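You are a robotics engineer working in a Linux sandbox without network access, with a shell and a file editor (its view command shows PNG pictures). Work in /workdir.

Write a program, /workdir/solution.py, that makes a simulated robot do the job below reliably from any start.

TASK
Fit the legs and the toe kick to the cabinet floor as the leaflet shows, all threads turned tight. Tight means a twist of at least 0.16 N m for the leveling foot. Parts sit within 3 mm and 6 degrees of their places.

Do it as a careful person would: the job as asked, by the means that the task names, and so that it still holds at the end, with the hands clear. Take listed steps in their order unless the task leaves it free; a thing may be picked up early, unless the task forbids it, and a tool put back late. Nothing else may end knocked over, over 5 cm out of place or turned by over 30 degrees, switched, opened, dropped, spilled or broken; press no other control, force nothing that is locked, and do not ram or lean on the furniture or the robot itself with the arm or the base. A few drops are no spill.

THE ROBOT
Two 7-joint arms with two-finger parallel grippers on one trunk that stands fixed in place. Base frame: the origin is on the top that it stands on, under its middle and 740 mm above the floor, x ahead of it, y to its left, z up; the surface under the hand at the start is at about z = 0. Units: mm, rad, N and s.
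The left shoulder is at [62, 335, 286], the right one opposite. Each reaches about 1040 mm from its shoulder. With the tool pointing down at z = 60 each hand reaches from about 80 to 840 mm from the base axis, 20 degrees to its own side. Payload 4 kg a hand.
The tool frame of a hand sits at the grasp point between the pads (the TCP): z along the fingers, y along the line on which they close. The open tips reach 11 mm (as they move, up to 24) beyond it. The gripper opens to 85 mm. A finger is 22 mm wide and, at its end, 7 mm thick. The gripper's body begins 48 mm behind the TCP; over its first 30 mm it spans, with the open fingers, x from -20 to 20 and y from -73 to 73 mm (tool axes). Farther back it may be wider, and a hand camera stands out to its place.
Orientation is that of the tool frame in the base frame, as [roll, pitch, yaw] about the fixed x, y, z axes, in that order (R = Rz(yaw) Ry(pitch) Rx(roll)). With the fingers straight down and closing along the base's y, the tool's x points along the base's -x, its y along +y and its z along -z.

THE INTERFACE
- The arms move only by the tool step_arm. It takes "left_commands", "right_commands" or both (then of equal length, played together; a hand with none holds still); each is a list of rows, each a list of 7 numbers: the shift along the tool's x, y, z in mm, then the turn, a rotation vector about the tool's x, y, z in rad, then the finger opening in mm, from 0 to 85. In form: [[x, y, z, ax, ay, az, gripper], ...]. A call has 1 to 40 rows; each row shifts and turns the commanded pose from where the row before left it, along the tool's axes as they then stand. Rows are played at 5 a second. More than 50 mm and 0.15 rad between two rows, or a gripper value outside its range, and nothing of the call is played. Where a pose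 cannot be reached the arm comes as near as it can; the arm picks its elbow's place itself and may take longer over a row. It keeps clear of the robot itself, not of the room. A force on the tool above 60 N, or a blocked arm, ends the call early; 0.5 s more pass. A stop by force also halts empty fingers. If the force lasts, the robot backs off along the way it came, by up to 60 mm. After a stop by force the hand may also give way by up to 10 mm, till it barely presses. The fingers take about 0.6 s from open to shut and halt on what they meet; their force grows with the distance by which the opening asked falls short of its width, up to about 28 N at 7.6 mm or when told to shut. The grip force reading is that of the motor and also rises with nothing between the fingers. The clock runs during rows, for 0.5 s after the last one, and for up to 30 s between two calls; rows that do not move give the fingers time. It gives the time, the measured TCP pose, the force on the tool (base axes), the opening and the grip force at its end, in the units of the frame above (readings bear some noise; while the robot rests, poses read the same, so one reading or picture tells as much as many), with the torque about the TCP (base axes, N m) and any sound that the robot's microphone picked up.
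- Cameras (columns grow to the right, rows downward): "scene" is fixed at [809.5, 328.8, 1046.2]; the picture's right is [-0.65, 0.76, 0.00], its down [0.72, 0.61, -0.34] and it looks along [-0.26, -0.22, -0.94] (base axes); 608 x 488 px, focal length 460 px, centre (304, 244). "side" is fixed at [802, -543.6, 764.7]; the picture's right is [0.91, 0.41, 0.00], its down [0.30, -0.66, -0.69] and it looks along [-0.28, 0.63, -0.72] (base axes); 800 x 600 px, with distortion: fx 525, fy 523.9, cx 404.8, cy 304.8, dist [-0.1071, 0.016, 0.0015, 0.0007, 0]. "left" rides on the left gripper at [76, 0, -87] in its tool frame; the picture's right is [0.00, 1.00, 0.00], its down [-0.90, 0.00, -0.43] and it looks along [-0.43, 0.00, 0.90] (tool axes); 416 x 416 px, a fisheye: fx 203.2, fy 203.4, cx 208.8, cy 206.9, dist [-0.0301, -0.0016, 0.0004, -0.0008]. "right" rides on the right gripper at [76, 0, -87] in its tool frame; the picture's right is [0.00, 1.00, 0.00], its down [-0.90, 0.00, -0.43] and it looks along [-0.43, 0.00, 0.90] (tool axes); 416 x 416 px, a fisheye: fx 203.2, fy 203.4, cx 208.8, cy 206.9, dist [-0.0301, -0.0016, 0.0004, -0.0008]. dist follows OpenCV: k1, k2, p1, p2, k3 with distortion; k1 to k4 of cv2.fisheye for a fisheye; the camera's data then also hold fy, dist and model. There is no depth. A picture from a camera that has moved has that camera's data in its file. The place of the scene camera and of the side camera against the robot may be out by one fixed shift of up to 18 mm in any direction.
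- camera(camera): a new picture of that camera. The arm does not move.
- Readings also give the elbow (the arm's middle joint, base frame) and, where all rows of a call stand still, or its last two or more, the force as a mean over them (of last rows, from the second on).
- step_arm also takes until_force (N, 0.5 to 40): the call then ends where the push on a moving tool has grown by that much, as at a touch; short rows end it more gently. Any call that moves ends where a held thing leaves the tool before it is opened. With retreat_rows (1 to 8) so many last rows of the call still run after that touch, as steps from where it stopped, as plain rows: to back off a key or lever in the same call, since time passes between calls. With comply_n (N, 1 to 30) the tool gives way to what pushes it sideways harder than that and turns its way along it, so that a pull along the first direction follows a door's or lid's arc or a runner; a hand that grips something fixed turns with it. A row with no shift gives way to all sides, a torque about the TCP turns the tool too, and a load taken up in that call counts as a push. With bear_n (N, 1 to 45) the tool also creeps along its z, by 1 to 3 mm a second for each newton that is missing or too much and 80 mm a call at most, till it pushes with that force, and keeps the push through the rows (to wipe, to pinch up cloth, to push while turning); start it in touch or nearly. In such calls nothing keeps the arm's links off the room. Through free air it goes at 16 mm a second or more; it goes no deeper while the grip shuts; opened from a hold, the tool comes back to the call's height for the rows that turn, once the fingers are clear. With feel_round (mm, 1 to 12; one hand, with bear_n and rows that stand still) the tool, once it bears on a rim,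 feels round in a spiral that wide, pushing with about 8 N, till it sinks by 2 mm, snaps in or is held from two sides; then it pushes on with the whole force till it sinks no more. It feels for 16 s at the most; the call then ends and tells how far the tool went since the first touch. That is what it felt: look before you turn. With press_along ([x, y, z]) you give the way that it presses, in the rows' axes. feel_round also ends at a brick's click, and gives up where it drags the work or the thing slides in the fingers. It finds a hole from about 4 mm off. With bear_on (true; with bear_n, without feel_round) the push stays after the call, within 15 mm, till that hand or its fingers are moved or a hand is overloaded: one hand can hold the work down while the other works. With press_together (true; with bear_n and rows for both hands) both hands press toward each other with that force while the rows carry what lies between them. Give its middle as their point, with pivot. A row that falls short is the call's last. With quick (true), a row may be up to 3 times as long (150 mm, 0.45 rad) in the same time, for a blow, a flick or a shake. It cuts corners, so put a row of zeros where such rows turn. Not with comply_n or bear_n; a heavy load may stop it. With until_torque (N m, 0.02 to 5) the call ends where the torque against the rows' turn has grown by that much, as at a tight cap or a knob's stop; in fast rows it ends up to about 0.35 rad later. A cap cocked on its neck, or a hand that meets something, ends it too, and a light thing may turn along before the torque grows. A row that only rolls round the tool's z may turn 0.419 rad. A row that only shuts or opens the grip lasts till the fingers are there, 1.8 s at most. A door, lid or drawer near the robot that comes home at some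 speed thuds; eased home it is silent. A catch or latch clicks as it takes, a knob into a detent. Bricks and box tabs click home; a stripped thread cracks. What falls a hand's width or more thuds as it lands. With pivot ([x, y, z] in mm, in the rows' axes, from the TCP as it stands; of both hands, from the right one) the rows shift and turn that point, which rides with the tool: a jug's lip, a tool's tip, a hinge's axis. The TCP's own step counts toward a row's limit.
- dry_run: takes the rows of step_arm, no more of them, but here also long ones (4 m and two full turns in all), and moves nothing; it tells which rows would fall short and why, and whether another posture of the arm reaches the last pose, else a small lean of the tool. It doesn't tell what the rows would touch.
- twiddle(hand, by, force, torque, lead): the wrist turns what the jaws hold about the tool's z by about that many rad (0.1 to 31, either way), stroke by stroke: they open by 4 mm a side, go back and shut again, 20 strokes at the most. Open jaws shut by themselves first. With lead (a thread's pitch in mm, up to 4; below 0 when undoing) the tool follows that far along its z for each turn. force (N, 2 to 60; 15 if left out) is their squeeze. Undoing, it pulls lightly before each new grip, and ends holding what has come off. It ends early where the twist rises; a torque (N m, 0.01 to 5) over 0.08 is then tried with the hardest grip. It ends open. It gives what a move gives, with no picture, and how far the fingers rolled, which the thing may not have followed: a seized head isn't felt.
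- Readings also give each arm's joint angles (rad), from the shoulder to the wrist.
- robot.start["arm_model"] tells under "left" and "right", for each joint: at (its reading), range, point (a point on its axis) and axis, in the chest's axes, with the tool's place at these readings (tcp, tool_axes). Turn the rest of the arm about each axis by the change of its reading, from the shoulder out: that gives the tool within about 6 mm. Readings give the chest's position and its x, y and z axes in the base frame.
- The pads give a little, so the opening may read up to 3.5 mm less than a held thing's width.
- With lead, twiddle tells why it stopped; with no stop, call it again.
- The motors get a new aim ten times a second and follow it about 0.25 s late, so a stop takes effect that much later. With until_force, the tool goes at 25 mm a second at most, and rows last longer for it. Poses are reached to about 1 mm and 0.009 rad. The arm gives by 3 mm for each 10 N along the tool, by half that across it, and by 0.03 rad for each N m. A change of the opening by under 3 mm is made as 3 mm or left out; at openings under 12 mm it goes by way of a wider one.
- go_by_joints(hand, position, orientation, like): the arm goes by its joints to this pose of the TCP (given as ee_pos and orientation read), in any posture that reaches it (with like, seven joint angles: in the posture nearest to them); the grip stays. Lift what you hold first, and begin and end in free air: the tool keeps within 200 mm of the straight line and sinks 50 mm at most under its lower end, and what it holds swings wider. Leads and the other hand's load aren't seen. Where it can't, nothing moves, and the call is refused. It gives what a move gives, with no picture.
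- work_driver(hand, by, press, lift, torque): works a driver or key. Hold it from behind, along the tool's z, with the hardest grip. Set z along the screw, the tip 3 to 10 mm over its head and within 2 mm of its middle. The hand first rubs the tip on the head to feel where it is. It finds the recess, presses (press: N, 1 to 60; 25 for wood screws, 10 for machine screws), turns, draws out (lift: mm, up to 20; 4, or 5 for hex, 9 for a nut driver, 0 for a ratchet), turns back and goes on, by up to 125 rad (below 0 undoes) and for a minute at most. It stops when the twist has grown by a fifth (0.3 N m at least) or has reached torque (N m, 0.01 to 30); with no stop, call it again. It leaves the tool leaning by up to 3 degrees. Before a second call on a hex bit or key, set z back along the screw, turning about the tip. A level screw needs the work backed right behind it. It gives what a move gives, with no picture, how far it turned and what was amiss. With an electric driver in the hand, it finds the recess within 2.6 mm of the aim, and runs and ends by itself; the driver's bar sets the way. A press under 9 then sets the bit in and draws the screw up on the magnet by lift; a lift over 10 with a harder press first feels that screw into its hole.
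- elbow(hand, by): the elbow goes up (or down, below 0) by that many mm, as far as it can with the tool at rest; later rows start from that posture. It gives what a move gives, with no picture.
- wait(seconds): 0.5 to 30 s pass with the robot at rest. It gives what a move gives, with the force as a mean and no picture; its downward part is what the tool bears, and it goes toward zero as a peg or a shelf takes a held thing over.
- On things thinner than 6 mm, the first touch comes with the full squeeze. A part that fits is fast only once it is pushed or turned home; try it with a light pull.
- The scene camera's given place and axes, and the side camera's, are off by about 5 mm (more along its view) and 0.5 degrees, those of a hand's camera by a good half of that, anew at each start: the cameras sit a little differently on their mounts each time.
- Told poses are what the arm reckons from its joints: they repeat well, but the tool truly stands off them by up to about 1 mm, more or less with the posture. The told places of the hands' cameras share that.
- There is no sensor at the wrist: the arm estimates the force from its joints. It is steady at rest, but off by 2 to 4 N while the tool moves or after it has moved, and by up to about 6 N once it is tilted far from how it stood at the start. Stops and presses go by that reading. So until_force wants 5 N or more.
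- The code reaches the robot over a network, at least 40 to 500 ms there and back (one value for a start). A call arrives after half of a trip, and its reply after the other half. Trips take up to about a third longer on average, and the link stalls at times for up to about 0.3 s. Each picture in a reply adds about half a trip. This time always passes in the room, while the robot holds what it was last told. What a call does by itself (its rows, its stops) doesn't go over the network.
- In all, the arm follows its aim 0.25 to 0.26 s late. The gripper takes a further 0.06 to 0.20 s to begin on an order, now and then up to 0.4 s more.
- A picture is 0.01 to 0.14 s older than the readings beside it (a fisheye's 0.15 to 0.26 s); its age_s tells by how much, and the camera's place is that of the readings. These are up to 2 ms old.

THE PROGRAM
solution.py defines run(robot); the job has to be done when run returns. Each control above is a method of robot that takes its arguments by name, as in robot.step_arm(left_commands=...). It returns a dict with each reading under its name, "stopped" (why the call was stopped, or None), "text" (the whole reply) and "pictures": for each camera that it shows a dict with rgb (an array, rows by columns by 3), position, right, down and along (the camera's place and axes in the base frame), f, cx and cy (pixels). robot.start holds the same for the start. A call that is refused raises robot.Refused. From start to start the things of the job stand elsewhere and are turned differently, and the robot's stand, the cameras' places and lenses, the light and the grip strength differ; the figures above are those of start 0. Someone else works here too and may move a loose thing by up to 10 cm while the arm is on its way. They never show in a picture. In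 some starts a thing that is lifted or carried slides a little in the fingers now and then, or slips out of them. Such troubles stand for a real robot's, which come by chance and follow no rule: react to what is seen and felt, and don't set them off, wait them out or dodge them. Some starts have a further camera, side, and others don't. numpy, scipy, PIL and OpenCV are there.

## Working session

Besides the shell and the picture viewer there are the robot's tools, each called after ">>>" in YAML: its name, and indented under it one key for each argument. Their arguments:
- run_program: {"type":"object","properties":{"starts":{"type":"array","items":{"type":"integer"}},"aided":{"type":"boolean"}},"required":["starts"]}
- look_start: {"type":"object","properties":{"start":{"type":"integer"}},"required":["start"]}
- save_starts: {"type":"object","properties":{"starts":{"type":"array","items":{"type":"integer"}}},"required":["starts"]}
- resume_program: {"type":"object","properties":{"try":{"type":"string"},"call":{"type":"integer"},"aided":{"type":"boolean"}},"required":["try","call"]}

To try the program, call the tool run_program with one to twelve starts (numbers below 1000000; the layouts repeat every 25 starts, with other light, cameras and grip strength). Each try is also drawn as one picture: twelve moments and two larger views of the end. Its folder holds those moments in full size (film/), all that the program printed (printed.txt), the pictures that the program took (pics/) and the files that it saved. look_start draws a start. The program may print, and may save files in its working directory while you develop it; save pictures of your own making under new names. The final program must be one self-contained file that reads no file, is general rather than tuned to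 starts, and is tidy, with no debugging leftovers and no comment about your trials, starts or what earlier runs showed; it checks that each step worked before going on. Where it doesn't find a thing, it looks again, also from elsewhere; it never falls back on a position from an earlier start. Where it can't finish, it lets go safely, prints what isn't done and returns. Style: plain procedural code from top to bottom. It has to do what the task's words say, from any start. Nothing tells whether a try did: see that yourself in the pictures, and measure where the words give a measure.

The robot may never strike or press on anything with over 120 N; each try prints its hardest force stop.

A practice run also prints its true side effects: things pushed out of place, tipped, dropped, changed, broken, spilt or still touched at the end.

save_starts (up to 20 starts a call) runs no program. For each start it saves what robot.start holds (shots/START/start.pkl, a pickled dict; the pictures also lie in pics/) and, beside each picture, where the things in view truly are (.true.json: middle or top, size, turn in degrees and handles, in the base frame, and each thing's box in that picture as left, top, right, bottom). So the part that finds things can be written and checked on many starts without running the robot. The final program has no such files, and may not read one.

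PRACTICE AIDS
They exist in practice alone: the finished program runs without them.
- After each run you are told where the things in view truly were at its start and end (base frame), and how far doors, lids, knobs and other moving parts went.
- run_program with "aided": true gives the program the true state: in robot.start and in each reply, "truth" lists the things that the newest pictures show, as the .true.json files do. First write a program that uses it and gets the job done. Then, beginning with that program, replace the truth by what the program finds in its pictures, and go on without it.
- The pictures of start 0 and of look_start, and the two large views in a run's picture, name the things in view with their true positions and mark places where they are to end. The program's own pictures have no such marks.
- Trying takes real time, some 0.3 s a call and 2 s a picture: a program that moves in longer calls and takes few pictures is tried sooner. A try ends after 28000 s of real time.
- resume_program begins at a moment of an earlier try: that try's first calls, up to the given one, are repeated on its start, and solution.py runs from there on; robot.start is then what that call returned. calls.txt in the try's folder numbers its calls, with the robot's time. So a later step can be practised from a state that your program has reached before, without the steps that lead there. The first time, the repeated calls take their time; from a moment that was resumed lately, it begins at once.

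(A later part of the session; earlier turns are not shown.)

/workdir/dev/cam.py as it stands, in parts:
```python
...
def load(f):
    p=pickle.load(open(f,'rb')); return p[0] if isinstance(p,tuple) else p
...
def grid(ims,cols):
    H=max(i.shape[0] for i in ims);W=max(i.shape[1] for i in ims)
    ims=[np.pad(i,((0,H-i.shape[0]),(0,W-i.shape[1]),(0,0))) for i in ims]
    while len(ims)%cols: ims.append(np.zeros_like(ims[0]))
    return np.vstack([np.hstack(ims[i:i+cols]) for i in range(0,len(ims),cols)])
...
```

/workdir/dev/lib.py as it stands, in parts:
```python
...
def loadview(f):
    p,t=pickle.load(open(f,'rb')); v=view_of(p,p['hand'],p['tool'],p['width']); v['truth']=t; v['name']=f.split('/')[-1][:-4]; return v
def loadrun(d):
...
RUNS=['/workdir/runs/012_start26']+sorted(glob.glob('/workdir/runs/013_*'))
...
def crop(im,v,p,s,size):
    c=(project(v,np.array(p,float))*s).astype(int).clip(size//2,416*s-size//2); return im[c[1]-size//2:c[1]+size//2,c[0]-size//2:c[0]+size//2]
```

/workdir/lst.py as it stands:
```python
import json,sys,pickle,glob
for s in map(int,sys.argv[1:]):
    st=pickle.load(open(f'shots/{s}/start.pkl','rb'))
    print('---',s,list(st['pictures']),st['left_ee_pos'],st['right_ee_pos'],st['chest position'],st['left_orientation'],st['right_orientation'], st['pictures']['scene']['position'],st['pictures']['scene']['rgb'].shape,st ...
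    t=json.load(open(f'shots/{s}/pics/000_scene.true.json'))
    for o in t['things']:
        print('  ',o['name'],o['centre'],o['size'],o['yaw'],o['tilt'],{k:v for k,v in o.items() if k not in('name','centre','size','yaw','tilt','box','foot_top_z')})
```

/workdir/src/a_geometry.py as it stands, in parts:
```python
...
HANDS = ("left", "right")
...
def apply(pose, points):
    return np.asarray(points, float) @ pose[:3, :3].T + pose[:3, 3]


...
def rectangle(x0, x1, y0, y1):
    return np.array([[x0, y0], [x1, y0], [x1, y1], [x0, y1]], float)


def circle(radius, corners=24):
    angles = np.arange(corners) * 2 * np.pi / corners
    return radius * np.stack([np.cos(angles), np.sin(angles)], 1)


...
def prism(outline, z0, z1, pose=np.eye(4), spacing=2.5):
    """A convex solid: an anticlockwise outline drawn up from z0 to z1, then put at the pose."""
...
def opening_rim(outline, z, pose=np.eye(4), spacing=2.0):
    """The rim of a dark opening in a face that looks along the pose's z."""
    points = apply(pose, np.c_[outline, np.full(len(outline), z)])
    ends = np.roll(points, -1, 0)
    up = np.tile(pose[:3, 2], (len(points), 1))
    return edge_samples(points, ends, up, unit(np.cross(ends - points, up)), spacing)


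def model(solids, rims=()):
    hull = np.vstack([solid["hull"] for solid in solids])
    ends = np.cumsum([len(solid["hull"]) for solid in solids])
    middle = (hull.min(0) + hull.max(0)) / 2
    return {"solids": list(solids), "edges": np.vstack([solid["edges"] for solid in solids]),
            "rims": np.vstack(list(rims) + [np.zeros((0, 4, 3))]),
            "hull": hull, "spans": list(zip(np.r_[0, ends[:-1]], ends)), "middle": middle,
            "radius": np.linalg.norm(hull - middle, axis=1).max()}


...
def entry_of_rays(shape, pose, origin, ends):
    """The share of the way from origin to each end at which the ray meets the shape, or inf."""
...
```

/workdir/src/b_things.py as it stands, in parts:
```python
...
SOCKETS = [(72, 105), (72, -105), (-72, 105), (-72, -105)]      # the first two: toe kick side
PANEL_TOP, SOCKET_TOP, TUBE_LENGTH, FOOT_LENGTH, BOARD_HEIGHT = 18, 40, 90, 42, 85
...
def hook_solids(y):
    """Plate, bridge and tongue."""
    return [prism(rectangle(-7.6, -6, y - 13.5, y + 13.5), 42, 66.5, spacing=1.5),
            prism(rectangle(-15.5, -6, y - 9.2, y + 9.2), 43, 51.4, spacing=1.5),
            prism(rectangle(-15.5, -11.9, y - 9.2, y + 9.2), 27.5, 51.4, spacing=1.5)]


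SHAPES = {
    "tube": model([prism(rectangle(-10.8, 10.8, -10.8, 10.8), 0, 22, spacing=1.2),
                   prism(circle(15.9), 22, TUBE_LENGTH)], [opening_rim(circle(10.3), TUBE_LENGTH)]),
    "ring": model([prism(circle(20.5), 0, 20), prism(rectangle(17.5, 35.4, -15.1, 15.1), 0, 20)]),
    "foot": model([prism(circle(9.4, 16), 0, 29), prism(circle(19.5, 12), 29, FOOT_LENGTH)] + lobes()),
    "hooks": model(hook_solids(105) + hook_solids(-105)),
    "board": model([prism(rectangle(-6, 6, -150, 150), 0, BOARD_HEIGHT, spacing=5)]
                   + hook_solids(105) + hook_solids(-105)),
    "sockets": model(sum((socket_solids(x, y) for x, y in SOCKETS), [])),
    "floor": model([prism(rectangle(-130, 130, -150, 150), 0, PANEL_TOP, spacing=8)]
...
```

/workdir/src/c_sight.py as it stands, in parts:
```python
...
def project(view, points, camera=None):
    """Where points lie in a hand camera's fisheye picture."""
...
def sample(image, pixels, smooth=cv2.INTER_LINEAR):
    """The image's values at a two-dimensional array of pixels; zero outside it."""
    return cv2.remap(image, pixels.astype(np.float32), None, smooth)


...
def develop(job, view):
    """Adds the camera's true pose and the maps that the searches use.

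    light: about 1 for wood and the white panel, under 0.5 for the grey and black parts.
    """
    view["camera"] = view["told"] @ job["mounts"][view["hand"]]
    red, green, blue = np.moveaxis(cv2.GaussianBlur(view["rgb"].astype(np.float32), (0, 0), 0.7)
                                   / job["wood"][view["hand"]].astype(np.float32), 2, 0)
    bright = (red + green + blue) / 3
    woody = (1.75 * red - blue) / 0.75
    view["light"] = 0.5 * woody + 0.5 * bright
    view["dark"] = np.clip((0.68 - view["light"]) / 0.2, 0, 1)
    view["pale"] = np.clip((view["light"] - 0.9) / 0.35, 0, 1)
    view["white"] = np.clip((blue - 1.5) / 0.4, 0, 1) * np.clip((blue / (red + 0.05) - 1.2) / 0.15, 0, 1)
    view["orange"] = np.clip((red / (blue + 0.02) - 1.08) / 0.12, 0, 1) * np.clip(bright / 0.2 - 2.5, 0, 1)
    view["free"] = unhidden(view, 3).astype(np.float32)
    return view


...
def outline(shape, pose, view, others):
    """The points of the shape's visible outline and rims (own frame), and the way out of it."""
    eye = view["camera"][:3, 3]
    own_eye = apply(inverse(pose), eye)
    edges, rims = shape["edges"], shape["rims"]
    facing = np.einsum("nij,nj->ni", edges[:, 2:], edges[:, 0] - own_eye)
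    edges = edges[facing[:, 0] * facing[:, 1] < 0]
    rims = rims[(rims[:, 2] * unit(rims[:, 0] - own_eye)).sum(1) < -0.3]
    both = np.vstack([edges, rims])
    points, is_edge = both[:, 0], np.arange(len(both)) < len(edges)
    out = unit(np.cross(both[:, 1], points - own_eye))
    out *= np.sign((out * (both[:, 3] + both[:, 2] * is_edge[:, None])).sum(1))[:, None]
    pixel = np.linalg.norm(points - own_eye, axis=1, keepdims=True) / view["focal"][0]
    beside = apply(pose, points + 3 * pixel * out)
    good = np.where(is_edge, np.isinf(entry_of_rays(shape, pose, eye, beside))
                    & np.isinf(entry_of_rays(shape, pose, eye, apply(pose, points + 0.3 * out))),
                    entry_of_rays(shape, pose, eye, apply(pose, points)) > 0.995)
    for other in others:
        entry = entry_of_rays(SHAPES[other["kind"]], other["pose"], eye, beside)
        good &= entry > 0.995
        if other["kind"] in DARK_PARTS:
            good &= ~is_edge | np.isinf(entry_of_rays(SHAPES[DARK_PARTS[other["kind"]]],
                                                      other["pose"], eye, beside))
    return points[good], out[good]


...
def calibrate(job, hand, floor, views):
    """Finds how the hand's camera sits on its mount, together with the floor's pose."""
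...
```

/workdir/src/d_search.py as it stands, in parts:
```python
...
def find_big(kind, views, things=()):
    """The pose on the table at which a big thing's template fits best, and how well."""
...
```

View /workdir/start0/pics/000_scene.png

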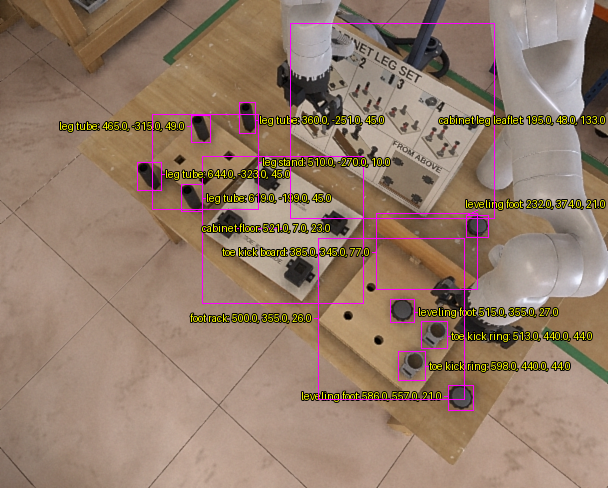

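```bash
cd /workdir; python3 lst.py 0; python3 lst.py 1;  python3 lst.py 19; cat dev/t2.py; cat dev/x2run.py; ls runs/014_start26
```

```text
--- 0 ['scene', 'right', 'left', 'side'] [524.4, 442.7, 259.3] [375.3, -29.7, 277.2] [-0.0, 0.1, 285.9] [3.141, 0.0, -3.141] [3.14, 0.002, -3.142] [ 809.5  328.8 1046.2] (488, 608, 3) (416, 416, 3) 203.2
   cabinet floor [521.0, 7.0, 23.0] [300.0, 260.0, 46.0] 94.0 0 {}
   leg tube [360.0, -251.0, 45.0] [32.0, 32.0, 90.0] 4.0 0 {}
   leg tube [619.0, -199.0, 45.0] [32.0, 32.0, 90.0] 101.0 0 {}
   leg tube [465.0, -315.0, 49.0] [32.0, 32.0, 90.0] 90.0 0 {}
   leg tube [644.0, -323.0, 45.0] [32.0, 32.0, 90.0] -86.0 0 {}
   toe kick ring [598.0, 440.0, 44.0] [41.0, 56.0, 20.0] 90.0 0 {}
   toe kick ring [513.0, 440.0, 44.0] [41.0, 56.0, 20.0] 90.0 0 {}
   toe kick board [385.0, 345.0, 77.0] [300.0, 22.0, 85.0] 90.0 0 {}
   leveling foot [586.0, 557.0, 21.0] [48.0, 48.0, 42.0] -37.0 0 {}
   leveling foot [232.0, 374.0, 21.0] [48.0, 48.0, 42.0] 169.0 0 {}
   leveling foot [415.0, 553.0, 21.0] [48.0, 48.0, 42.0] -152.0 0 {}
   leveling foot [515.0, 355.0, 27.0] [48.0, 48.0, 42.0] 90.0 0 {}
   foot rack [500.0, 355.0, 26.0] [260.0, 300.0, 52.0] 90.0 0 {}
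   cabinet leg leaflet [195.0, 48.0, 133.0] [420.0, 193.0, 265.0] 93.0 0 {}
   leg stand [510.0, -270.0, 10.0] [200.0, 190.0, 20.0] 90.0 0 {}
--- 1 ['scene', 'right', 'left', 'side'] [481.0, 252.7, 252.7] [452.1, -84.5, 319.3] [-0.0, 0.1, 285.8] [3.141, 0.0, 3.142] [3.142, 0.0, 3.142] [ 732.8 -135.7 1084.2] (488, 608, 3) (416, 416, 3) 203.2
   cabinet floor [495.0, -43.0, 23.0] [300.0, 260.0, 46.0] 91.0 0 {}
   leg tube [649.0, -337.0, 45.0] [32.0, 32.0, 90.0] 153.0 0 {}
   leg tube [676.0, -230.0, 45.0] [32.0, 32.0, 90.0] -59.0 0 {}
   leg tube [465.0, -365.0, 49.0] [32.0, 32.0, 90.0] 90.0 0 {}
   leg tube [329.0, -394.0, 16.0] [32.0, 32.0, 90.0] 96.0 90 {}
   toe kick ring [598.0, 390.0, 44.0] [41.0, 56.0, 20.0] 90.0 0 {}
   toe kick ring [513.0, 390.0, 44.0] [41.0, 56.0, 20.0] 90.0 0 {}
   toe kick board [385.0, 295.0, 77.0] [300.0, 22.0, 85.0] 90.0 0 {}
   leveling foot [661.0, 210.0, 26.0] [48.0, 48.0, 42.0] -167.0 4 {}
   leveling foot [527.0, 470.0, 21.0] [48.0, 48.0, 42.0] -2.0 0 {}
   leveling foot [320.0, 247.0, 18.0] [48.0, 48.0, 42.0] 73.0 62 {}
   leveling foot [515.0, 305.0, 27.0] [48.0, 48.0, 42.0] 90.0 0 {}
   foot rack [500.0, 305.0, 26.0] [260.0, 300.0, 52.0] 90.0 0 {}
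   cabinet leg leaflet [203.0, -50.0, 133.0] [420.0, 193.0, 265.0] 89.0 0 {}
   leg stand [510.0, -320.0, 10.0] [200.0, 190.0, 20.0] 90.0 0 {}
--- 19 ['scene', 'right', 'left', 'side'] [364.4, 280.3, 347.9] [369.0, -72.1, 340.1] [-0.1, 0.0, 285.7] [-3.142, 0.0, 3.141] [-3.141, -0.002, 3.142] [ 875.7  169.5 1131. ] (488, 608, 3) (416, 416, 3) 203.2
   cabinet floor [500.0, 19.0, 23.0] [300.0, 260.0, 46.0] 90.0 0 {}
   leg tube [252.0, -236.0, 45.0] [32.0, 32.0, 90.0] 158.0 0 {}
   leg tube [277.0, -333.0, 45.0] [32.0, 32.0, 90.0] -17.0 0 {}
   leg tube [465.0, -315.0, 49.0] [32.0, 32.0, 90.0] 90.0 0 {}
   leg tube [655.0, -233.0, 45.0] [32.0, 32.0, 90.0] -37.0 0 {}
   toe kick ring [597.0, 440.0, 44.0] [41.0, 56.0, 20.0] 90.0 0 {}
   toe kick ring [512.0, 440.0, 44.0] [41.0, 56.0, 20.0] 90.0 0 {}
   toe kick board [385.0, 345.0, 77.0] [300.0, 22.0, 85.0] 90.0 0 {}
   leveling foot [508.0, 564.0, 21.0] [48.0, 48.0, 42.0] -52.0 0 {}
   leveling foot [689.0, 380.0, 24.0] [48.0, 48.0, 42.0] -87.0 90 {}
   leveling foot [307.0, 286.0, 24.0] [48.0, 48.0, 42.0] -100.0 90 {}
   leveling foot [515.0, 355.0, 27.0] [48.0, 48.0, 42.0] 90.0 0 {}
   cabinet leg leaflet [182.0, 46.0, 133.0] [420.0, 193.0, 265.0] 92.0 0 {}
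   foot rack [500.0, 355.0, 26.0] [260.0, 300.0, 52.0] 90.0 0 {}
   leg stand [510.0, -270.0, 10.0] [200.0, 190.0, 20.0] 90.0 0 {}
from lib import *
job,sv,cal,T=loadrun(RUNS[0]); F=frame((495,-43,0))@turned(Z,1)
for h in HANDS: calibrate(job,h,F,[v for v in cal+sv if v['hand']==h])
V={f.split('/')[-1][:-4]:develop(job,loadview(f)) for f in glob.glob('/workdir/runs/014_start26/*.pkl')}
def C(n,p,s=4,size=360,things=()): return crop(overlay(V[n],things,s),V[n],p,s,size)
if __name__=='__main__':
    ims=[C(f'hook{i}',(378,400,85)) for i in (1,2,3,4,5)]+[C(f'hook{i}',(378,190,85)) for i in (6,7,8)]+[C(f'ring{i}',(595,390,44)) for i in (1,3,5,6)]+[C(f'foot{i}',(320,247,18)) for i in (0,1,3)]+[C('foot6',(527,470,21))]+[C(f'tube{i}',(329,-394,16),3) for i in (1,2,3)]+[C('tube7',(649,-337,45),3)]
    cv2.imwrite('/workdir/v.png',grid(ims,5))
def run(robot):
    job=begin(robot)
    for h in HANDS:
        go(job,h,(480,SIDE[h]*420,290),0); reset(job,h)
    h='left'; n=0
    def look(h,tag,L):
        for i,(p,hd,ln) in enumerate(L):
            go(job,h,p,hd,ln); snap(job,h,f'{tag}{i}')
    look(h,'ring',[((520,390,200),0,0),((520,390,95),0,0),((460,390,95),0,0),((555,320,95),90,0),((555,390,95),90,0),((555,400,95),-90,0),((580,390,100),0,-20),((580,390,220),0,0)])
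    look(h,'hook',[((420,400,200),0,0),((370,400,175),180-45,0),((390,400,155),130,-20),((400,400,155),130,0),((385,330,155),90,0),((360,380,155),90,0),((385,240,155),-90,0),((370,190,155),-120,0),((390,190,155),-135,0),((400,290,220),-90,0)])
    look(h,'foot',[((300,290,160),-90,-15),((300,250,160),-90,-15),((310,200,160),90,-15),((350,250,160),0,-25),((480,400,220),0,0),((527,400,90),90,0),((527,480,90),90,0),((480,470,90),0,0),((480,420,290),0,0)])
    h='right'
    look(h,'tube',[((400,-394,200),0,0),((330,-330,110),-90,-10),((360,-400,110),-90,-10),((350,-450,110),90,-10),((400,-400,130),0,-20),((480,-340,200),0,0),((620,-340,135),0,0),((640,-340,135),-90,0),((560,-340,135),0,0),((640,-330,135),90,0),((480,-420,290),0,0)])
calls.txt
film
film.png
foot0.pkl
foot1.pkl
foot2.pkl
foot3.pkl
foot4.pkl
foot5.pkl
foot6.pkl
foot7.pkl
foot8.pkl
hook0.pkl
hook1.pkl
hook2.pkl
hook3.pkl
hook4.pkl
hook5.pkl
hook6.pkl
hook7.pkl
hook8.pkl
hook9.pkl
pics
printed.txt
ring0.pkl
ring1.pkl
ring2.pkl
ring3.pkl
ring4.pkl
ring5.pkl
ring6.pkl
ring7.pkl
solution.py
tube0.pkl
tube1.pkl
tube10.pkl
tube2.pkl
tube3.pkl
tube4.pkl
tube5.pkl
tube6.pkl
tube7.pkl
tube8.pkl
tube9.pkl
```

```bash
cd /workdir; cat lst.py; python3 - <<'E'
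import json,glob
for s in range(25):
    T={}
    for f in glob.glob(f'shots/{s}/pics/*.true.json')+glob.glob(f'shots/{s}/*.true.json'):
        d=json.load(open(f))
        L=d if isinstance(d,list) else d.get('things',d)
        for o in L:
            T[(o['name'],tuple(o['centre']))]=o
    def S(n): return ' '.join('(%d,%d%s%s)'%(o['centre'][0],o['centre'][1],'' if o['centre'][2] in (45,21,44,23,77,26,10,133) and not o.get('tilt') else ',z%d'%o['centre'][2],'' if not o.get('tilt') else ',t%d'%o['tilt']) for o in T.values() if o['name']==n)
    print(s,'F',S('cabinet floor'),'T',S('leg tube'),'Ft',S('leveling foot'),'R',S('foot rack'),'L',S('cabinet leg leaflet'))
E
```

```text
import json,sys,pickle,glob
for s in map(int,sys.argv[1:]):
    st=pickle.load(open(f'shots/{s}/start.pkl','rb'))
    print('---',s,list(st['pictures']),st['left_ee_pos'],st['right_ee_pos'],st['chest position'],st['left_orientation'],st['right_orientation'], st['pictures']['scene']['position'],st['pictures']['scene']['rgb'].shape,st['pictures']['left']['rgb'].shape,st['pictures']['left']['f'])
    t=json.load(open(f'shots/{s}/pics/000_scene.true.json'))
    for o in t['things']:
        print('  ',o['name'],o['centre'],o['size'],o['yaw'],o['tilt'],{k:v for k,v in o.items() if k not in('name','centre','size','yaw','tilt','box','foot_top_z')})
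0 F (521,7) T (360,-251) (619,-199) (465,-315,z49) (644,-323) Ft (586,557) (232,374) (415,553) (515,355,z27) R (500,355) L (195,48)
1 F (495,-43) T (649,-337) (676,-230) (465,-365,z49) (329,-394,z16,t90) Ft (661,210,z26,t4) (527,470) (320,247,z18,t62) (515,305,z27) R (500,305) L (203,-50)
2 F (462,11) T (211,-316) (617,-249) (420,-302,z49) (354,-396) Ft (233,347) (483,526) (583,568) (465,355,z27) R (450,355) L (181,-8)
3 F (519,-45) T (355,-313) (653,-328) (465,-365,z49) (604,-487) Ft (307,337,z24,t90) (600,305,z27) (218,272) (515,305,z27) R (500,305) L (205,-36)
4 F (527,-32) T (495,-544) (641,-238) (465,-365,z49) (400,-378) Ft (662,185,z26,t7) (662,272,z26,t5) (263,334) (515,305,z27) R (500,305) L (200,10)
5 F (508,-39) T (270,-301) (658,-361) (465,-365,z49) (538,-482) Ft (292,275) (600,305,z27) (515,220,z27) (515,305,z27) R (500,305) L (189,-5)
6 F (465,14) T (555,-437) (611,-257) (415,-315,z49) (295,-276) Ft (550,270,z27) (550,355,z27) (458,521) (465,355,z27) R (450,355) L (173,49)
7 F (504,-25) T (339,-237) (644,-263) (465,-365,z49) (678,-55) Ft (600,220,z27) (600,305,z27) (563,509) (515,305,z27) R (500,305) L (193,-22)
8 F (484,-28) T (355,-386) (648,-242) (465,-365,z49) (587,-488) Ft (430,519) (663,326,z25,t9) (289,275) (515,305,z27) R (500,305) L (207,-30)
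9 F (510,30) T (482,-151) (555,-225,z49) (465,-315,z49) (650,-195) Ft (600,270,z27) (565,555) (515,270,z27) (515,355,z27) R (500,355) L (206,-7)
10 F (510,-20) T (431,-204) (500,-458) (465,-365,z49) (534,-203) Ft (661,278,z26,t4) (628,479) (485,484) (515,305,z27) R (500,305) L (217,-29)
11 F (437,-34) T (605,-277) (627,-133) (415,-365,z49) (323,-376) Ft (207,271) (550,305,z27) (465,220,z27) (465,305,z27) R (450,305) L (165,-23)
12 F (500,65) T (285,-231) (654,-181) (461,-267,z49) (653,-264) Ft (600,320,z27) (467,571) (515,320,z27) (515,405,z27) R (500,405) L (184,48)
13 F (510,-20) T (483,-515) (596,-208) (465,-365,z49) (650,-312) Ft (600,220,z27) (684,500) (541,478) (515,305,z27) R (500,305) L (216,16)
14 F (510,-20) T (637,-306) (676,-224) (461,-343,z49) (679,16) Ft (541,519) (600,305,z27) (315,249,z24,t90) (515,305,z27) R (500,305) L (199,-48)
15 F (505,-23) T (308,-267) (643,-337) (465,-365,z49) (517,-542) Ft (585,508) (514,220,z27) (401,492) (515,305,z27) R (500,305) L (185,-12)
16 F (510,-20) T (647,-242) (397,-484) (465,-365,z49) (256,-246) Ft (520,511) (599,501) (515,220,z27) (515,305,z27) R (500,305) L (202,19)
17 F (512,-41) T (657,-254) (334,-388) (465,-365,z49) (440,-514) Ft (675,332) (596,489) (515,220,z27) (515,305,z27) R (500,305) L (215,-22)
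18 F (499,-51) T (655,-260) (567,-494) (465,-365,z49) (239,-274) Ft (485,529) (695,184) (507,219,z27) (508,304,z27) R (493,304) L (186,-18)
19 F (500,19) T (252,-236) (277,-333) (465,-315,z49) (655,-233) Ft (508,564) (689,380,z24,t90) (307,286,z24,t90) (515,355,z27) R (500,355) L (182,46)
20 F (523,-29) T (659,-224) (325,-264) (469,-370,z49) (657,-315) Ft (319,284,z18,t62) (596,310,z27) (512,223,z27) (511,308,z27) R (496,308) L (188,-5)
21 F (478,-34) T (659,-274) (688,31) (465,-365,z49) (655,-119) Ft (608,518) (600,305,z27) (675,321) (515,305,z27) R (500,305) L (186,-58)
22 F (496,-42) T (530,-490) (653,-358) (465,-365,z49) (635,-454) Ft (600,220,z27) (676,337) (254,329) (515,305,z27) R (500,305) L (193,-54)
23 F (510,30) T (445,-457) (348,-189) (465,-315,z49) (619,-344) Ft (600,270,z27) (583,562) (515,270,z27) (515,355,z27) R (500,355) L (202,38)
24 F (482,12) T (255,-394) (589,-268) (415,-315,z49) (463,-477) Ft (550,270,z27) (442,551) (179,293) (465,355,z27) R (450,355) L (169,-2)
```

```bash
cd /workdir/dev; python3 t2.py
```

```text
(no output)
```

View /workdir/v.png

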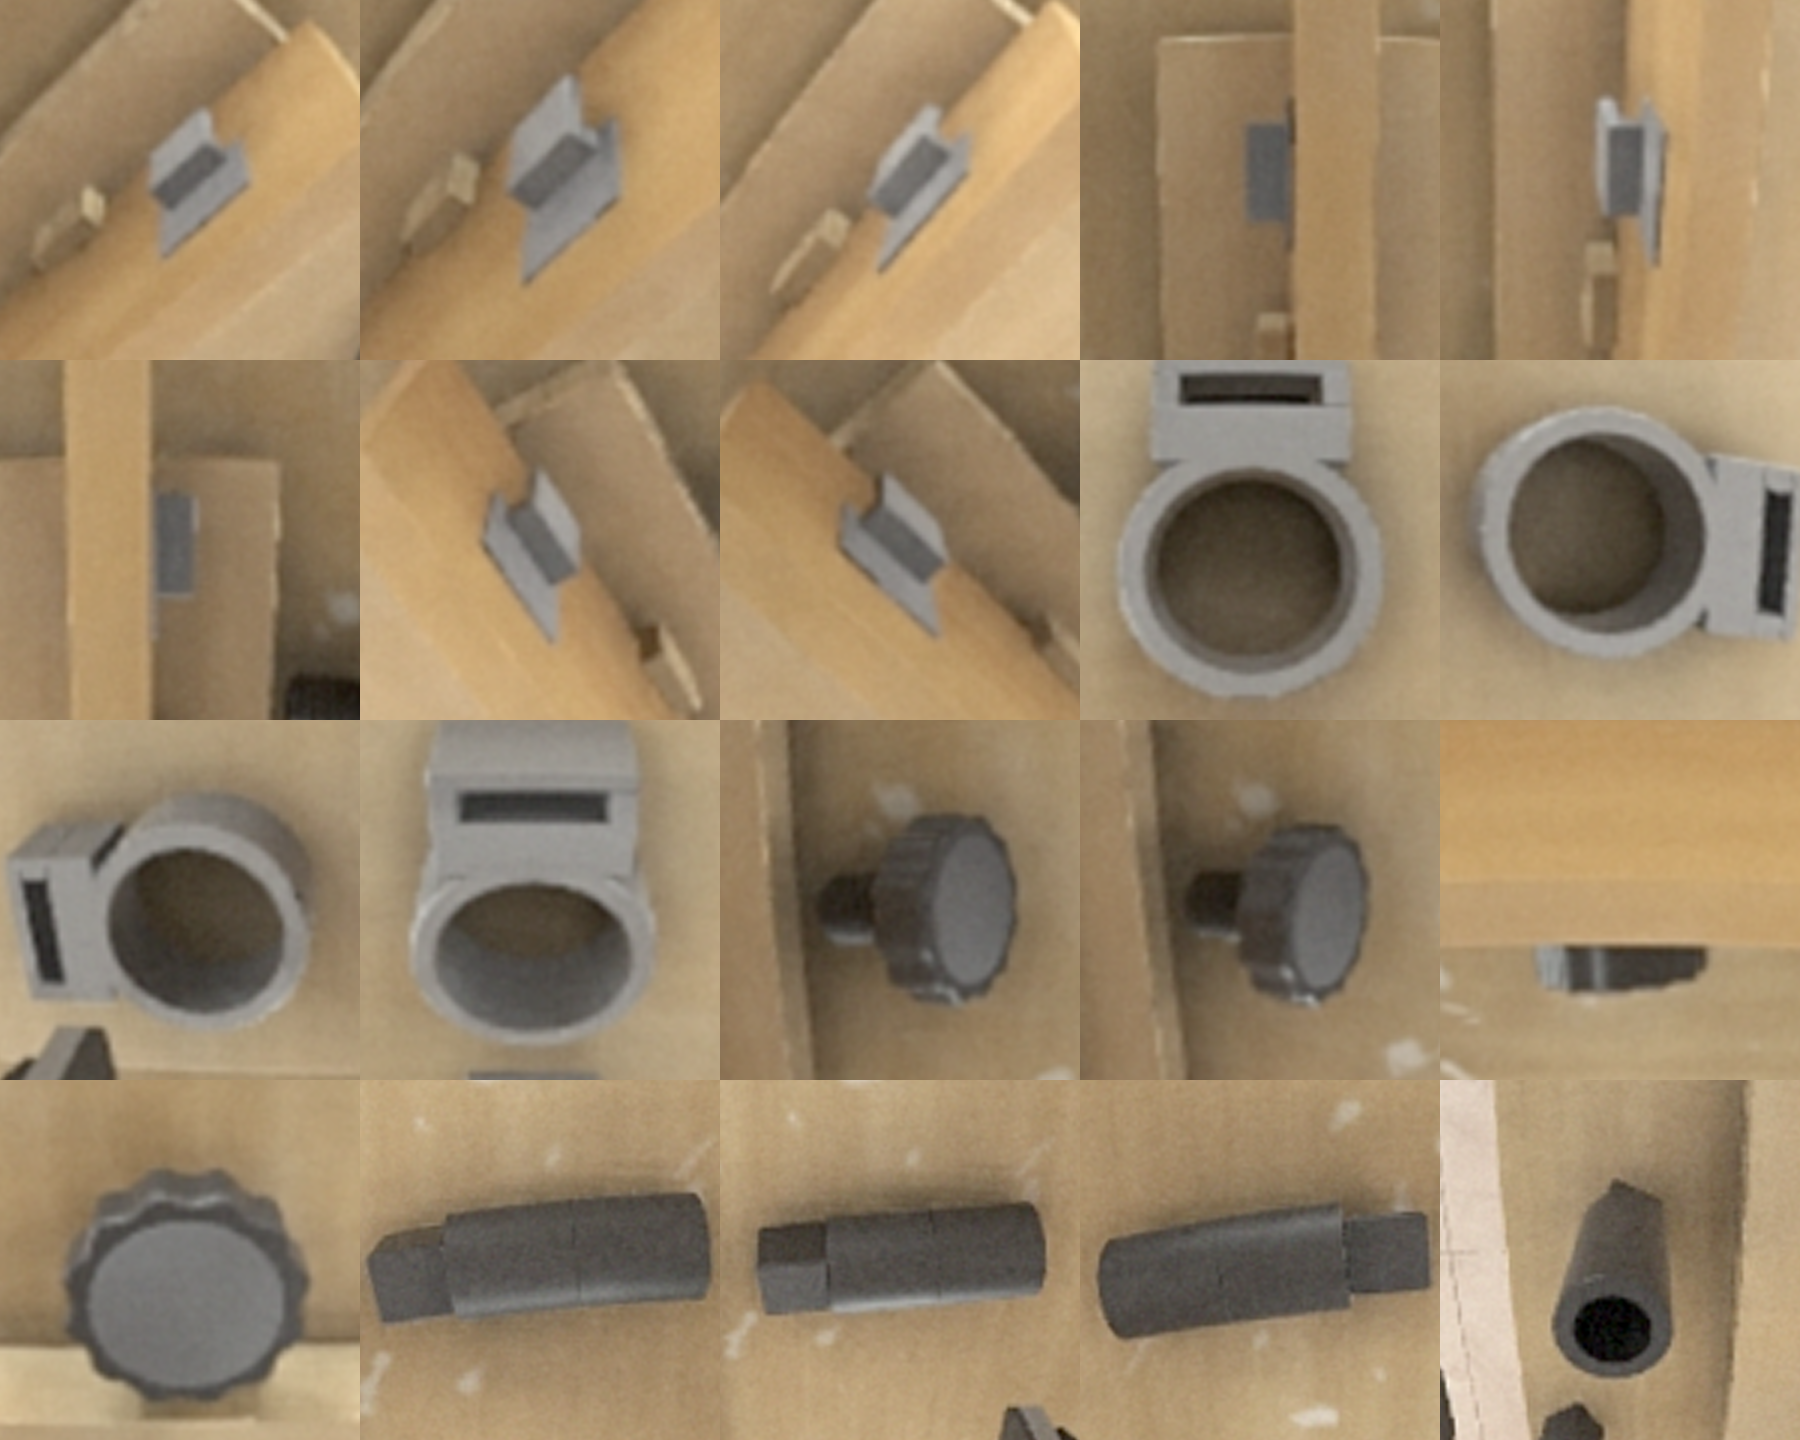

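```bash
cd /workdir/dev; ls ../runs/014_start26/pics | head -5; ls ../runs/014_start26/pics | wc -l; wc -l ../runs/014_start26/calls.txt; cat > t5.py <<'E'
from lib import *
NM={'cabinet floor':'floor','foot rack':'rack','leg stand':'stand','cabinet leg leaflet':'leaflet','toe kick board':'board','leg tube':'tube','leveling foot':'foot','toe kick ring':'ring'}
for d in RUNS:
    job,sv,cal,T=loadrun(d)
    F,q=find_big('floor',sv)
    for h in HANDS: calibrate(job,h,F,[v for v in cal+sv if v['hand']==h])
    for v in sv+cal: develop(job,v)
    pts={k:[] for k in('ringtop','foottop','tube','panel','rack','socket','board','stand')}
    for o in T:
        c=np.array(o['centre']); k=NM[o['name']]
        if k=='ring': pts['ringtop']+=[c+[15,y,10] for y in(-8,0,8)]
        if k=='foot' and not o['tilt']: pts['foottop']+=[c+[0,y,21] for y in(-8,0,8)]
        if k=='tube': pts['tube']+=[c+[0,0,10]]
        if k=='rack': pts['rack']+=[c+[x,-40,8] for x in(0,40,80,120)]
        if k=='stand': pts['stand']+=[c+[x,0,10] for x in(0,40,80,-80)]
        if k=='board': pts['board']+=[c+[5,y,20] for y in(-50,0,50)]
    pts['panel']=list(apply(F,[[x,y,18] for x in(-110,-30,30) for y in(-50,50,130)])); pts['socket']=list(apply(F,[[x,y+17,40] for x,y in SOCKETS]))
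    for h in HANDS:
        s=d[-7:]+' '+h[0]+' wood '+str(job['wood'][h].round())
        for k,P in pts.items():
            C=[]
            for v in sv+cal:
                if v['hand']!=h: continue
                P=np.array(P,float); px=project(v,P[None]); ok=(sample(v['free'],px)[0]>.99)&(np.linalg.norm(P[:,:2]-v['camera'][:2,3],axis=1)<170)
                C+=list(sample(v['rgb'],px)[0][ok]/job['wood'][h])
            if C: C=np.array(C); s+=' | %s r%.2f b/r %.2f'%(k,np.median(C[:,0]),np.median(C[:,2]/C[:,0]))
        print(s)
E
python3 t5.py
```

```text
000_left.json
000_left.png
000_right.json
000_right.png
000_scene.json
84
80 ../runs/014_start26/calls.txt
start26 l wood [148. 119.  78.] | ringtop r0.88 b/r 1.78 | foottop r0.55 b/r 1.79 | panel r1.24 b/r 1.55 | rack r1.22 b/r 1.14 | socket r0.35 b/r 1.63 | board r1.21 b/r 0.88
start26 r wood [155. 125.  85.] | tube r0.32 b/r 1.48 | panel r1.28 b/r 1.49 | socket r0.37 b/r 1.60 | stand r1.16 b/r 1.05
start28 l wood [181. 137.  86.] | ringtop r0.87 b/r 1.75 | foottop r0.54 b/r 1.76 | panel r1.25 b/r 1.54 | rack r1.20 b/r 1.15 | socket r0.38 b/r 1.61 | board r1.15 b/r 0.88
start28 r wood [164. 129.  86.] | tube r0.30 b/r 1.55 | panel r1.29 b/r 1.50 | socket r0.40 b/r 1.61 | stand r1.12 b/r 1.05
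start29 l wood [152. 123.  83.] | ringtop r0.88 b/r 1.70 | foottop r0.55 b/r 1.72 | panel r1.33 b/r 1.53 | rack r1.24 b/r 1.13 | socket r0.37 b/r 1.54 | board r1.15 b/r 0.85
start29 r wood [155. 129.  86.] | tube r0.25 b/r 1.52 | panel r1.23 b/r 1.50 | socket r0.36 b/r 1.59 | stand r1.08 b/r 1.04
start39 l wood [161. 122.  83.] | ringtop r0.88 b/r 1.72 | foottop r0.52 b/r 1.74 | tube r0.28 b/r 1.46 | panel r1.19 b/r 1.49 | rack r1.12 b/r 1.09 | socket r0.30 b/r 1.57 | board r1.14 b/r 0.87
start39 r wood [156. 122.  81.] | tube r0.31 b/r 1.63 | panel r1.26 b/r 1.52 | socket r0.37 b/r 1.60 | stand r1.15 b/r 1.04
start44 l wood [126. 104.  68.] | ringtop r0.87 b/r 1.75 | foottop r0.52 b/r 1.80 | panel r1.27 b/r 1.57 | rack r1.25 b/r 1.15 | socket r0.35 b/r 1.69 | board r1.17 b/r 0.85
start44 r wood [184. 156. 109.] | tube r0.29 b/r nan | panel r1.26 b/r 1.47 | socket r0.38 b/r 1.58 | stand r1.12 b/r 1.02
start46 l wood [189. 143.  94.] | ringtop r0.89 b/r 1.71 | foottop r0.59 b/r 1.71 | tube r0.31 b/r 1.36 | panel r1.28 b/r 1.54 | rack r1.26 b/r 1.13 | socket r0.40 b/r 1.61 | board r1.11 b/r 0.84
start46 r wood [212. 170. 112.] | tube r0.32 b/r 1.42 | panel r1.20 b/r 1.52 | socket r0.40 b/r 1.54 | stand r1.13 b/r 1.04
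start49 l wood [172. 142.  92.] | ringtop r0.83 b/r 1.74 | foottop r0.56 b/r 1.77 | panel r1.30 b/r 1.54 | rack r1.26 b/r 1.14 | socket r0.36 b/r 1.66 | board r1.19 b/r 0.81
start49 r wood [170. 134.  85.] | tube r0.31 b/r 1.43 | panel r1.27 b/r 1.48 | socket r0.35 b/r 1.56 | stand r1.10 b/r 1.01/workdir/dev/t5.py:26: RuntimeWarning: invalid value encountered in divide
  if C: C=np.array(C); s+=' | %s r%.2f b/r %.2f'%(k,np.median(C[:,0]),np.median(C[:,2]/C[:,0]))
```

```bash
cd /workdir; python3 - <<'E'
import re
def sub(f,a,b):
    s=open(f).read(); assert s.count(a)==1,(f,a,s.count(a)); open(f,'w').write(s.replace(a,b))
sub('src/c_sight.py','''    view["dark"] = np.clip((0.68 - view["light"]) / 0.2, 0, 1)
''','''    view["dark"] = np.clip(np.maximum(0.66 - view["light"], blue / (red + 0.02) - red - 0.52) / 0.2, 0, 1)
''')
sub('src/a_geometry.py','''def model(solids, rims=()):
''','''def model(solids, rims=(), screen=None):
    """Solids, rims of openings in them, and a model that may hide them but shows no edges."""
''')
sub('src/a_geometry.py','''            "rims": np.vstack(list(rims) + [np.zeros((0, 4, 3))]),
''','''            "rims": np.vstack(list(rims) + [np.zeros((0, 4, 3))]), "screen": screen,
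''')
sub('src/c_sight.py','''    for other in others:
        entry =''','''    if shape["screen"]:
        good &= entry_of_rays(shape["screen"], pose, eye, beside) > 0.995
    for other in others:
        entry =''')
sub('src/b_things.py','''SHAPES = {
''','''SLAB = prism(rectangle(-6, 6, -150, 150), 0, BOARD_HEIGHT, spacing=5)
SHAPES = {
''')
sub('src/b_things.py','''    "ring": model([prism(circle(20.5), 0, 20), prism(rectangle(17.5, 35.4, -15.1, 15.1), 0, 20)]),
''','''    "ring": model([prism(circle(20.5), 0, 20), prism(rectangle(17.5, 35.4, -15.1, 15.1), 0, 20)],
                  [opening_rim(rectangle(27, 32.4, -10.7, 10.7), 20)]),
''')
sub('src/b_things.py','''    "hooks": model(hook_solids(105) + hook_solids(-105)),
    "board": model([prism(rectangle(-6, 6, -150, 150), 0, BOARD_HEIGHT, spacing=5)]
                   + hook_solids(105) + hook_solids(-105)),
''','''    "hooks": model(hook_solids(105) + hook_solids(-105), screen=model([SLAB])),
    "board": model([SLAB] + hook_solids(105) + hook_solids(-105)),
''')
E
cd dev; cat > t6.py <<'E'
from lib import *
ims=[]
for r in (0,4):
    job,sv,cal,T=loadrun(RUNS[r])
    for v in (sv[0],sv[2],sv[3],cal[0]):
        ims.append(v['rgb'][...,::-1])
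    for k in('dark','orange'):
      for v in (sv[0],sv[2],sv[3],cal[0]):
        ims.append(cv2.cvtColor((v[k]*255).astype(np.uint8),cv2.COLOR_GRAY2BGR))
    break
cv2.imwrite('/workdir/v.png',grid(ims,4))
E
python3 t6.py
```

```text
(no output)
```

View /workdir/v.png

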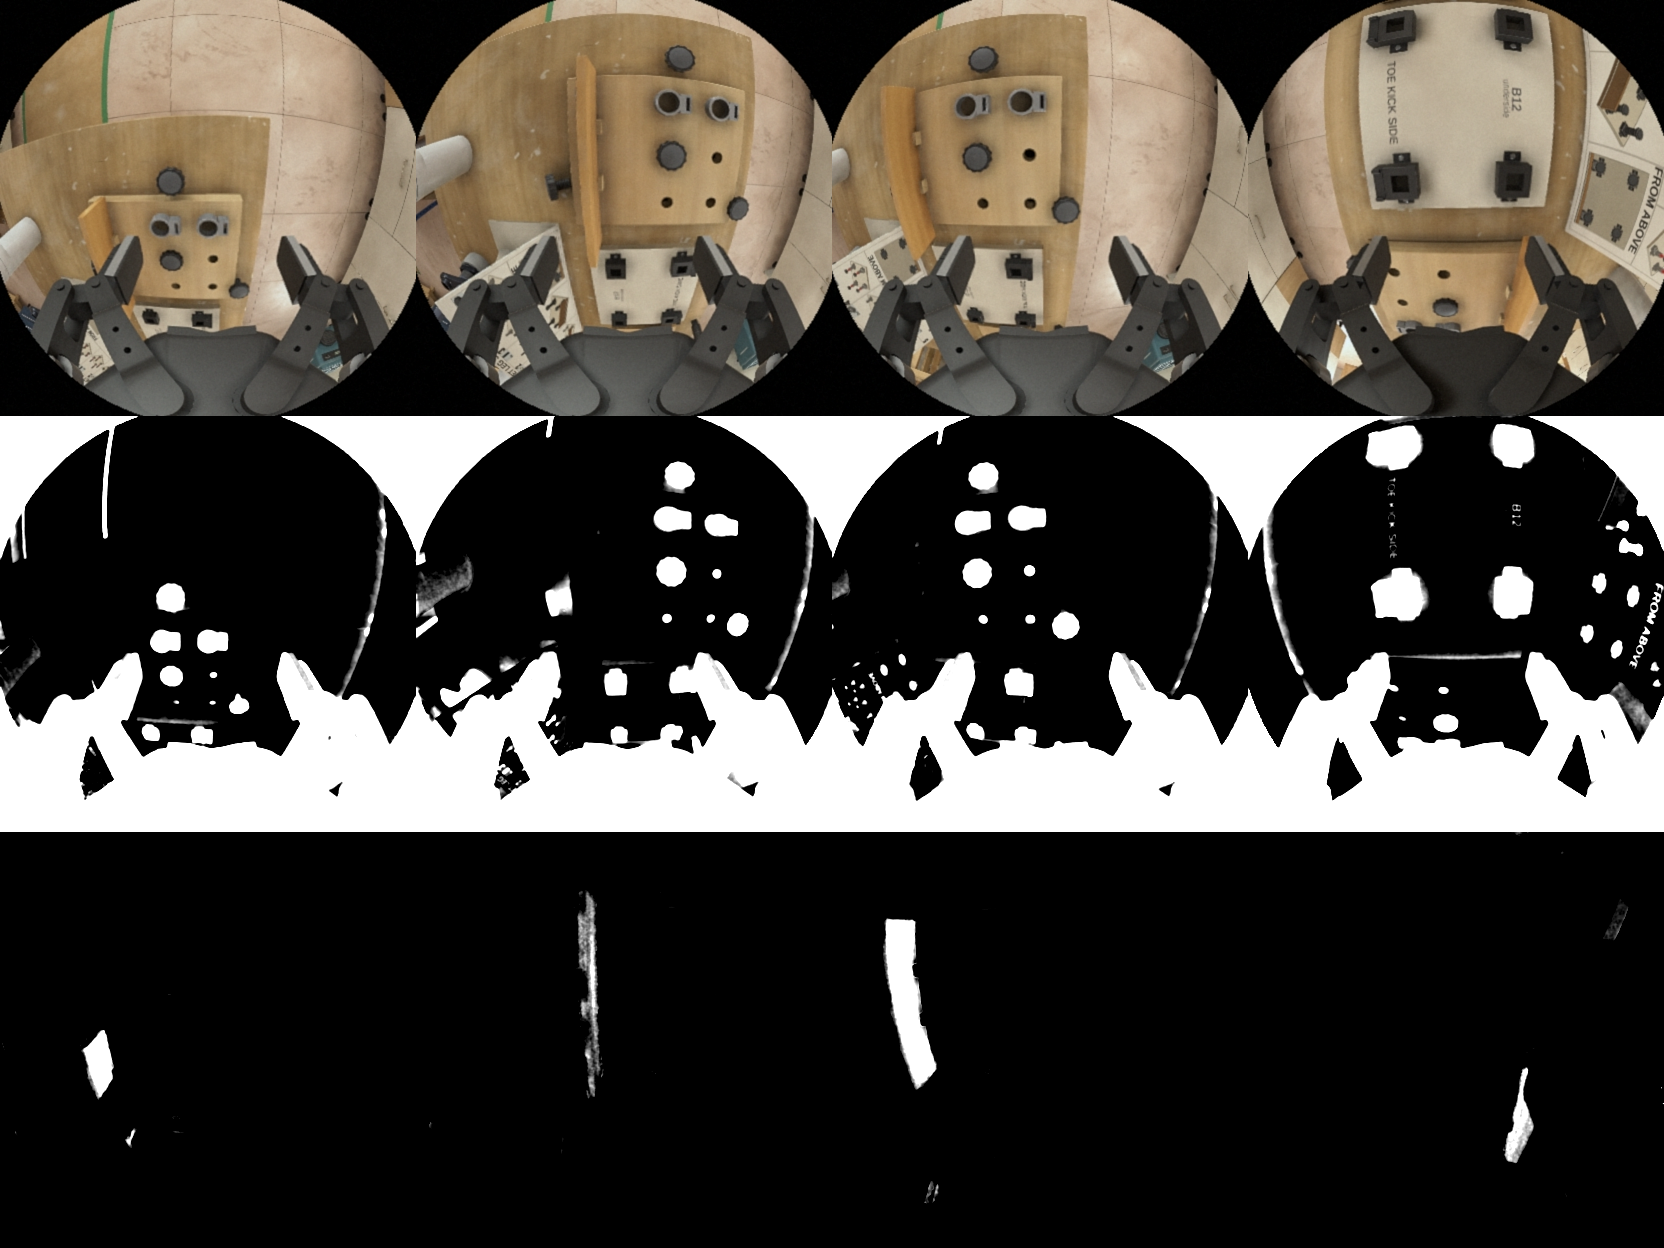

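```bash
cd /workdir/dev; cat > t6.py <<'E'
from lib import *
job,sv,cal,T=loadrun(RUNS[0])
V={f.split('/')[-1][:-4]:develop(job,loadview(f)) for f in glob.glob('/workdir/runs/014_start26/*.pkl')}
L=[(sv[2],(320,247,18)),(V['foot0'],(320,247,18)),(V['foot6'],(527,470,21)),(V['ring5'],(595,390,44)),(V['tube2'],(329,-394,16)),(cal[1],(567,-148,40))]
ims=[[],[],[],[]]
for v,p in L:
    r,g,b=np.moveaxis(cv2.GaussianBlur(v['rgb'].astype(np.float32),(0,0),0.7)/job['wood'][v['hand']].astype(np.float32),2,0)
    q=(b+.02)/(r+.02)
    d=np.clip(np.maximum(0.66-v['light'],b/(r+.02)-r-.52)/.2,0,1)
    d2=d*np.clip(0.5+np.maximum((q-1.02)/.3,(0.2-r)/.2),0.45,1)
    for i,m in enumerate((v['rgb'][...,::-1],cv2.applyColorMap((np.clip(q-.8,0,1)*255).astype(np.uint8),cv2.COLORMAP_JET),(d*255).astype(np.uint8),(d2*255).astype(np.uint8))):
        if m.ndim==2: m=cv2.cvtColor(m,cv2.COLOR_GRAY2BGR)
        ims[i].append(crop(cv2.resize(m,None,fx=2.5,fy=2.5),v,p,2.5,260))
cv2.imwrite('/workdir/v.png',grid(sum(ims,[]),6))
E
python3 t6.py
```

```text
Traceback (most recent call last):
  File "/workdir/dev/t6.py", line 13, in <module>
    ims[i].append(crop(cv2.resize(m,None,fx=2.5,fy=2.5),v,p,2.5,260))
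                  ~~~~^^^^^^^^^^^^^^^^^^^^^^^^^^^^^^^^^^^^^^^^^^^^^^
  File "/workdir/dev/lib.py", line 25, in crop
    c=(project(v,np.array(p,float))*s).astype(int).clip(size//2,416*s-size//2); return im[c[1]-size//2:c[1]+size//2,c[0]-size//2:c[0]+size//2]
                                                                                       ~~^^^^^^^^^^^^^^^^^^^^^^^^^^^^^^^^^^^^^^^^^^^^^^^^^^^^^
TypeError: slice indices must be integers or None or have an __index__ method
```

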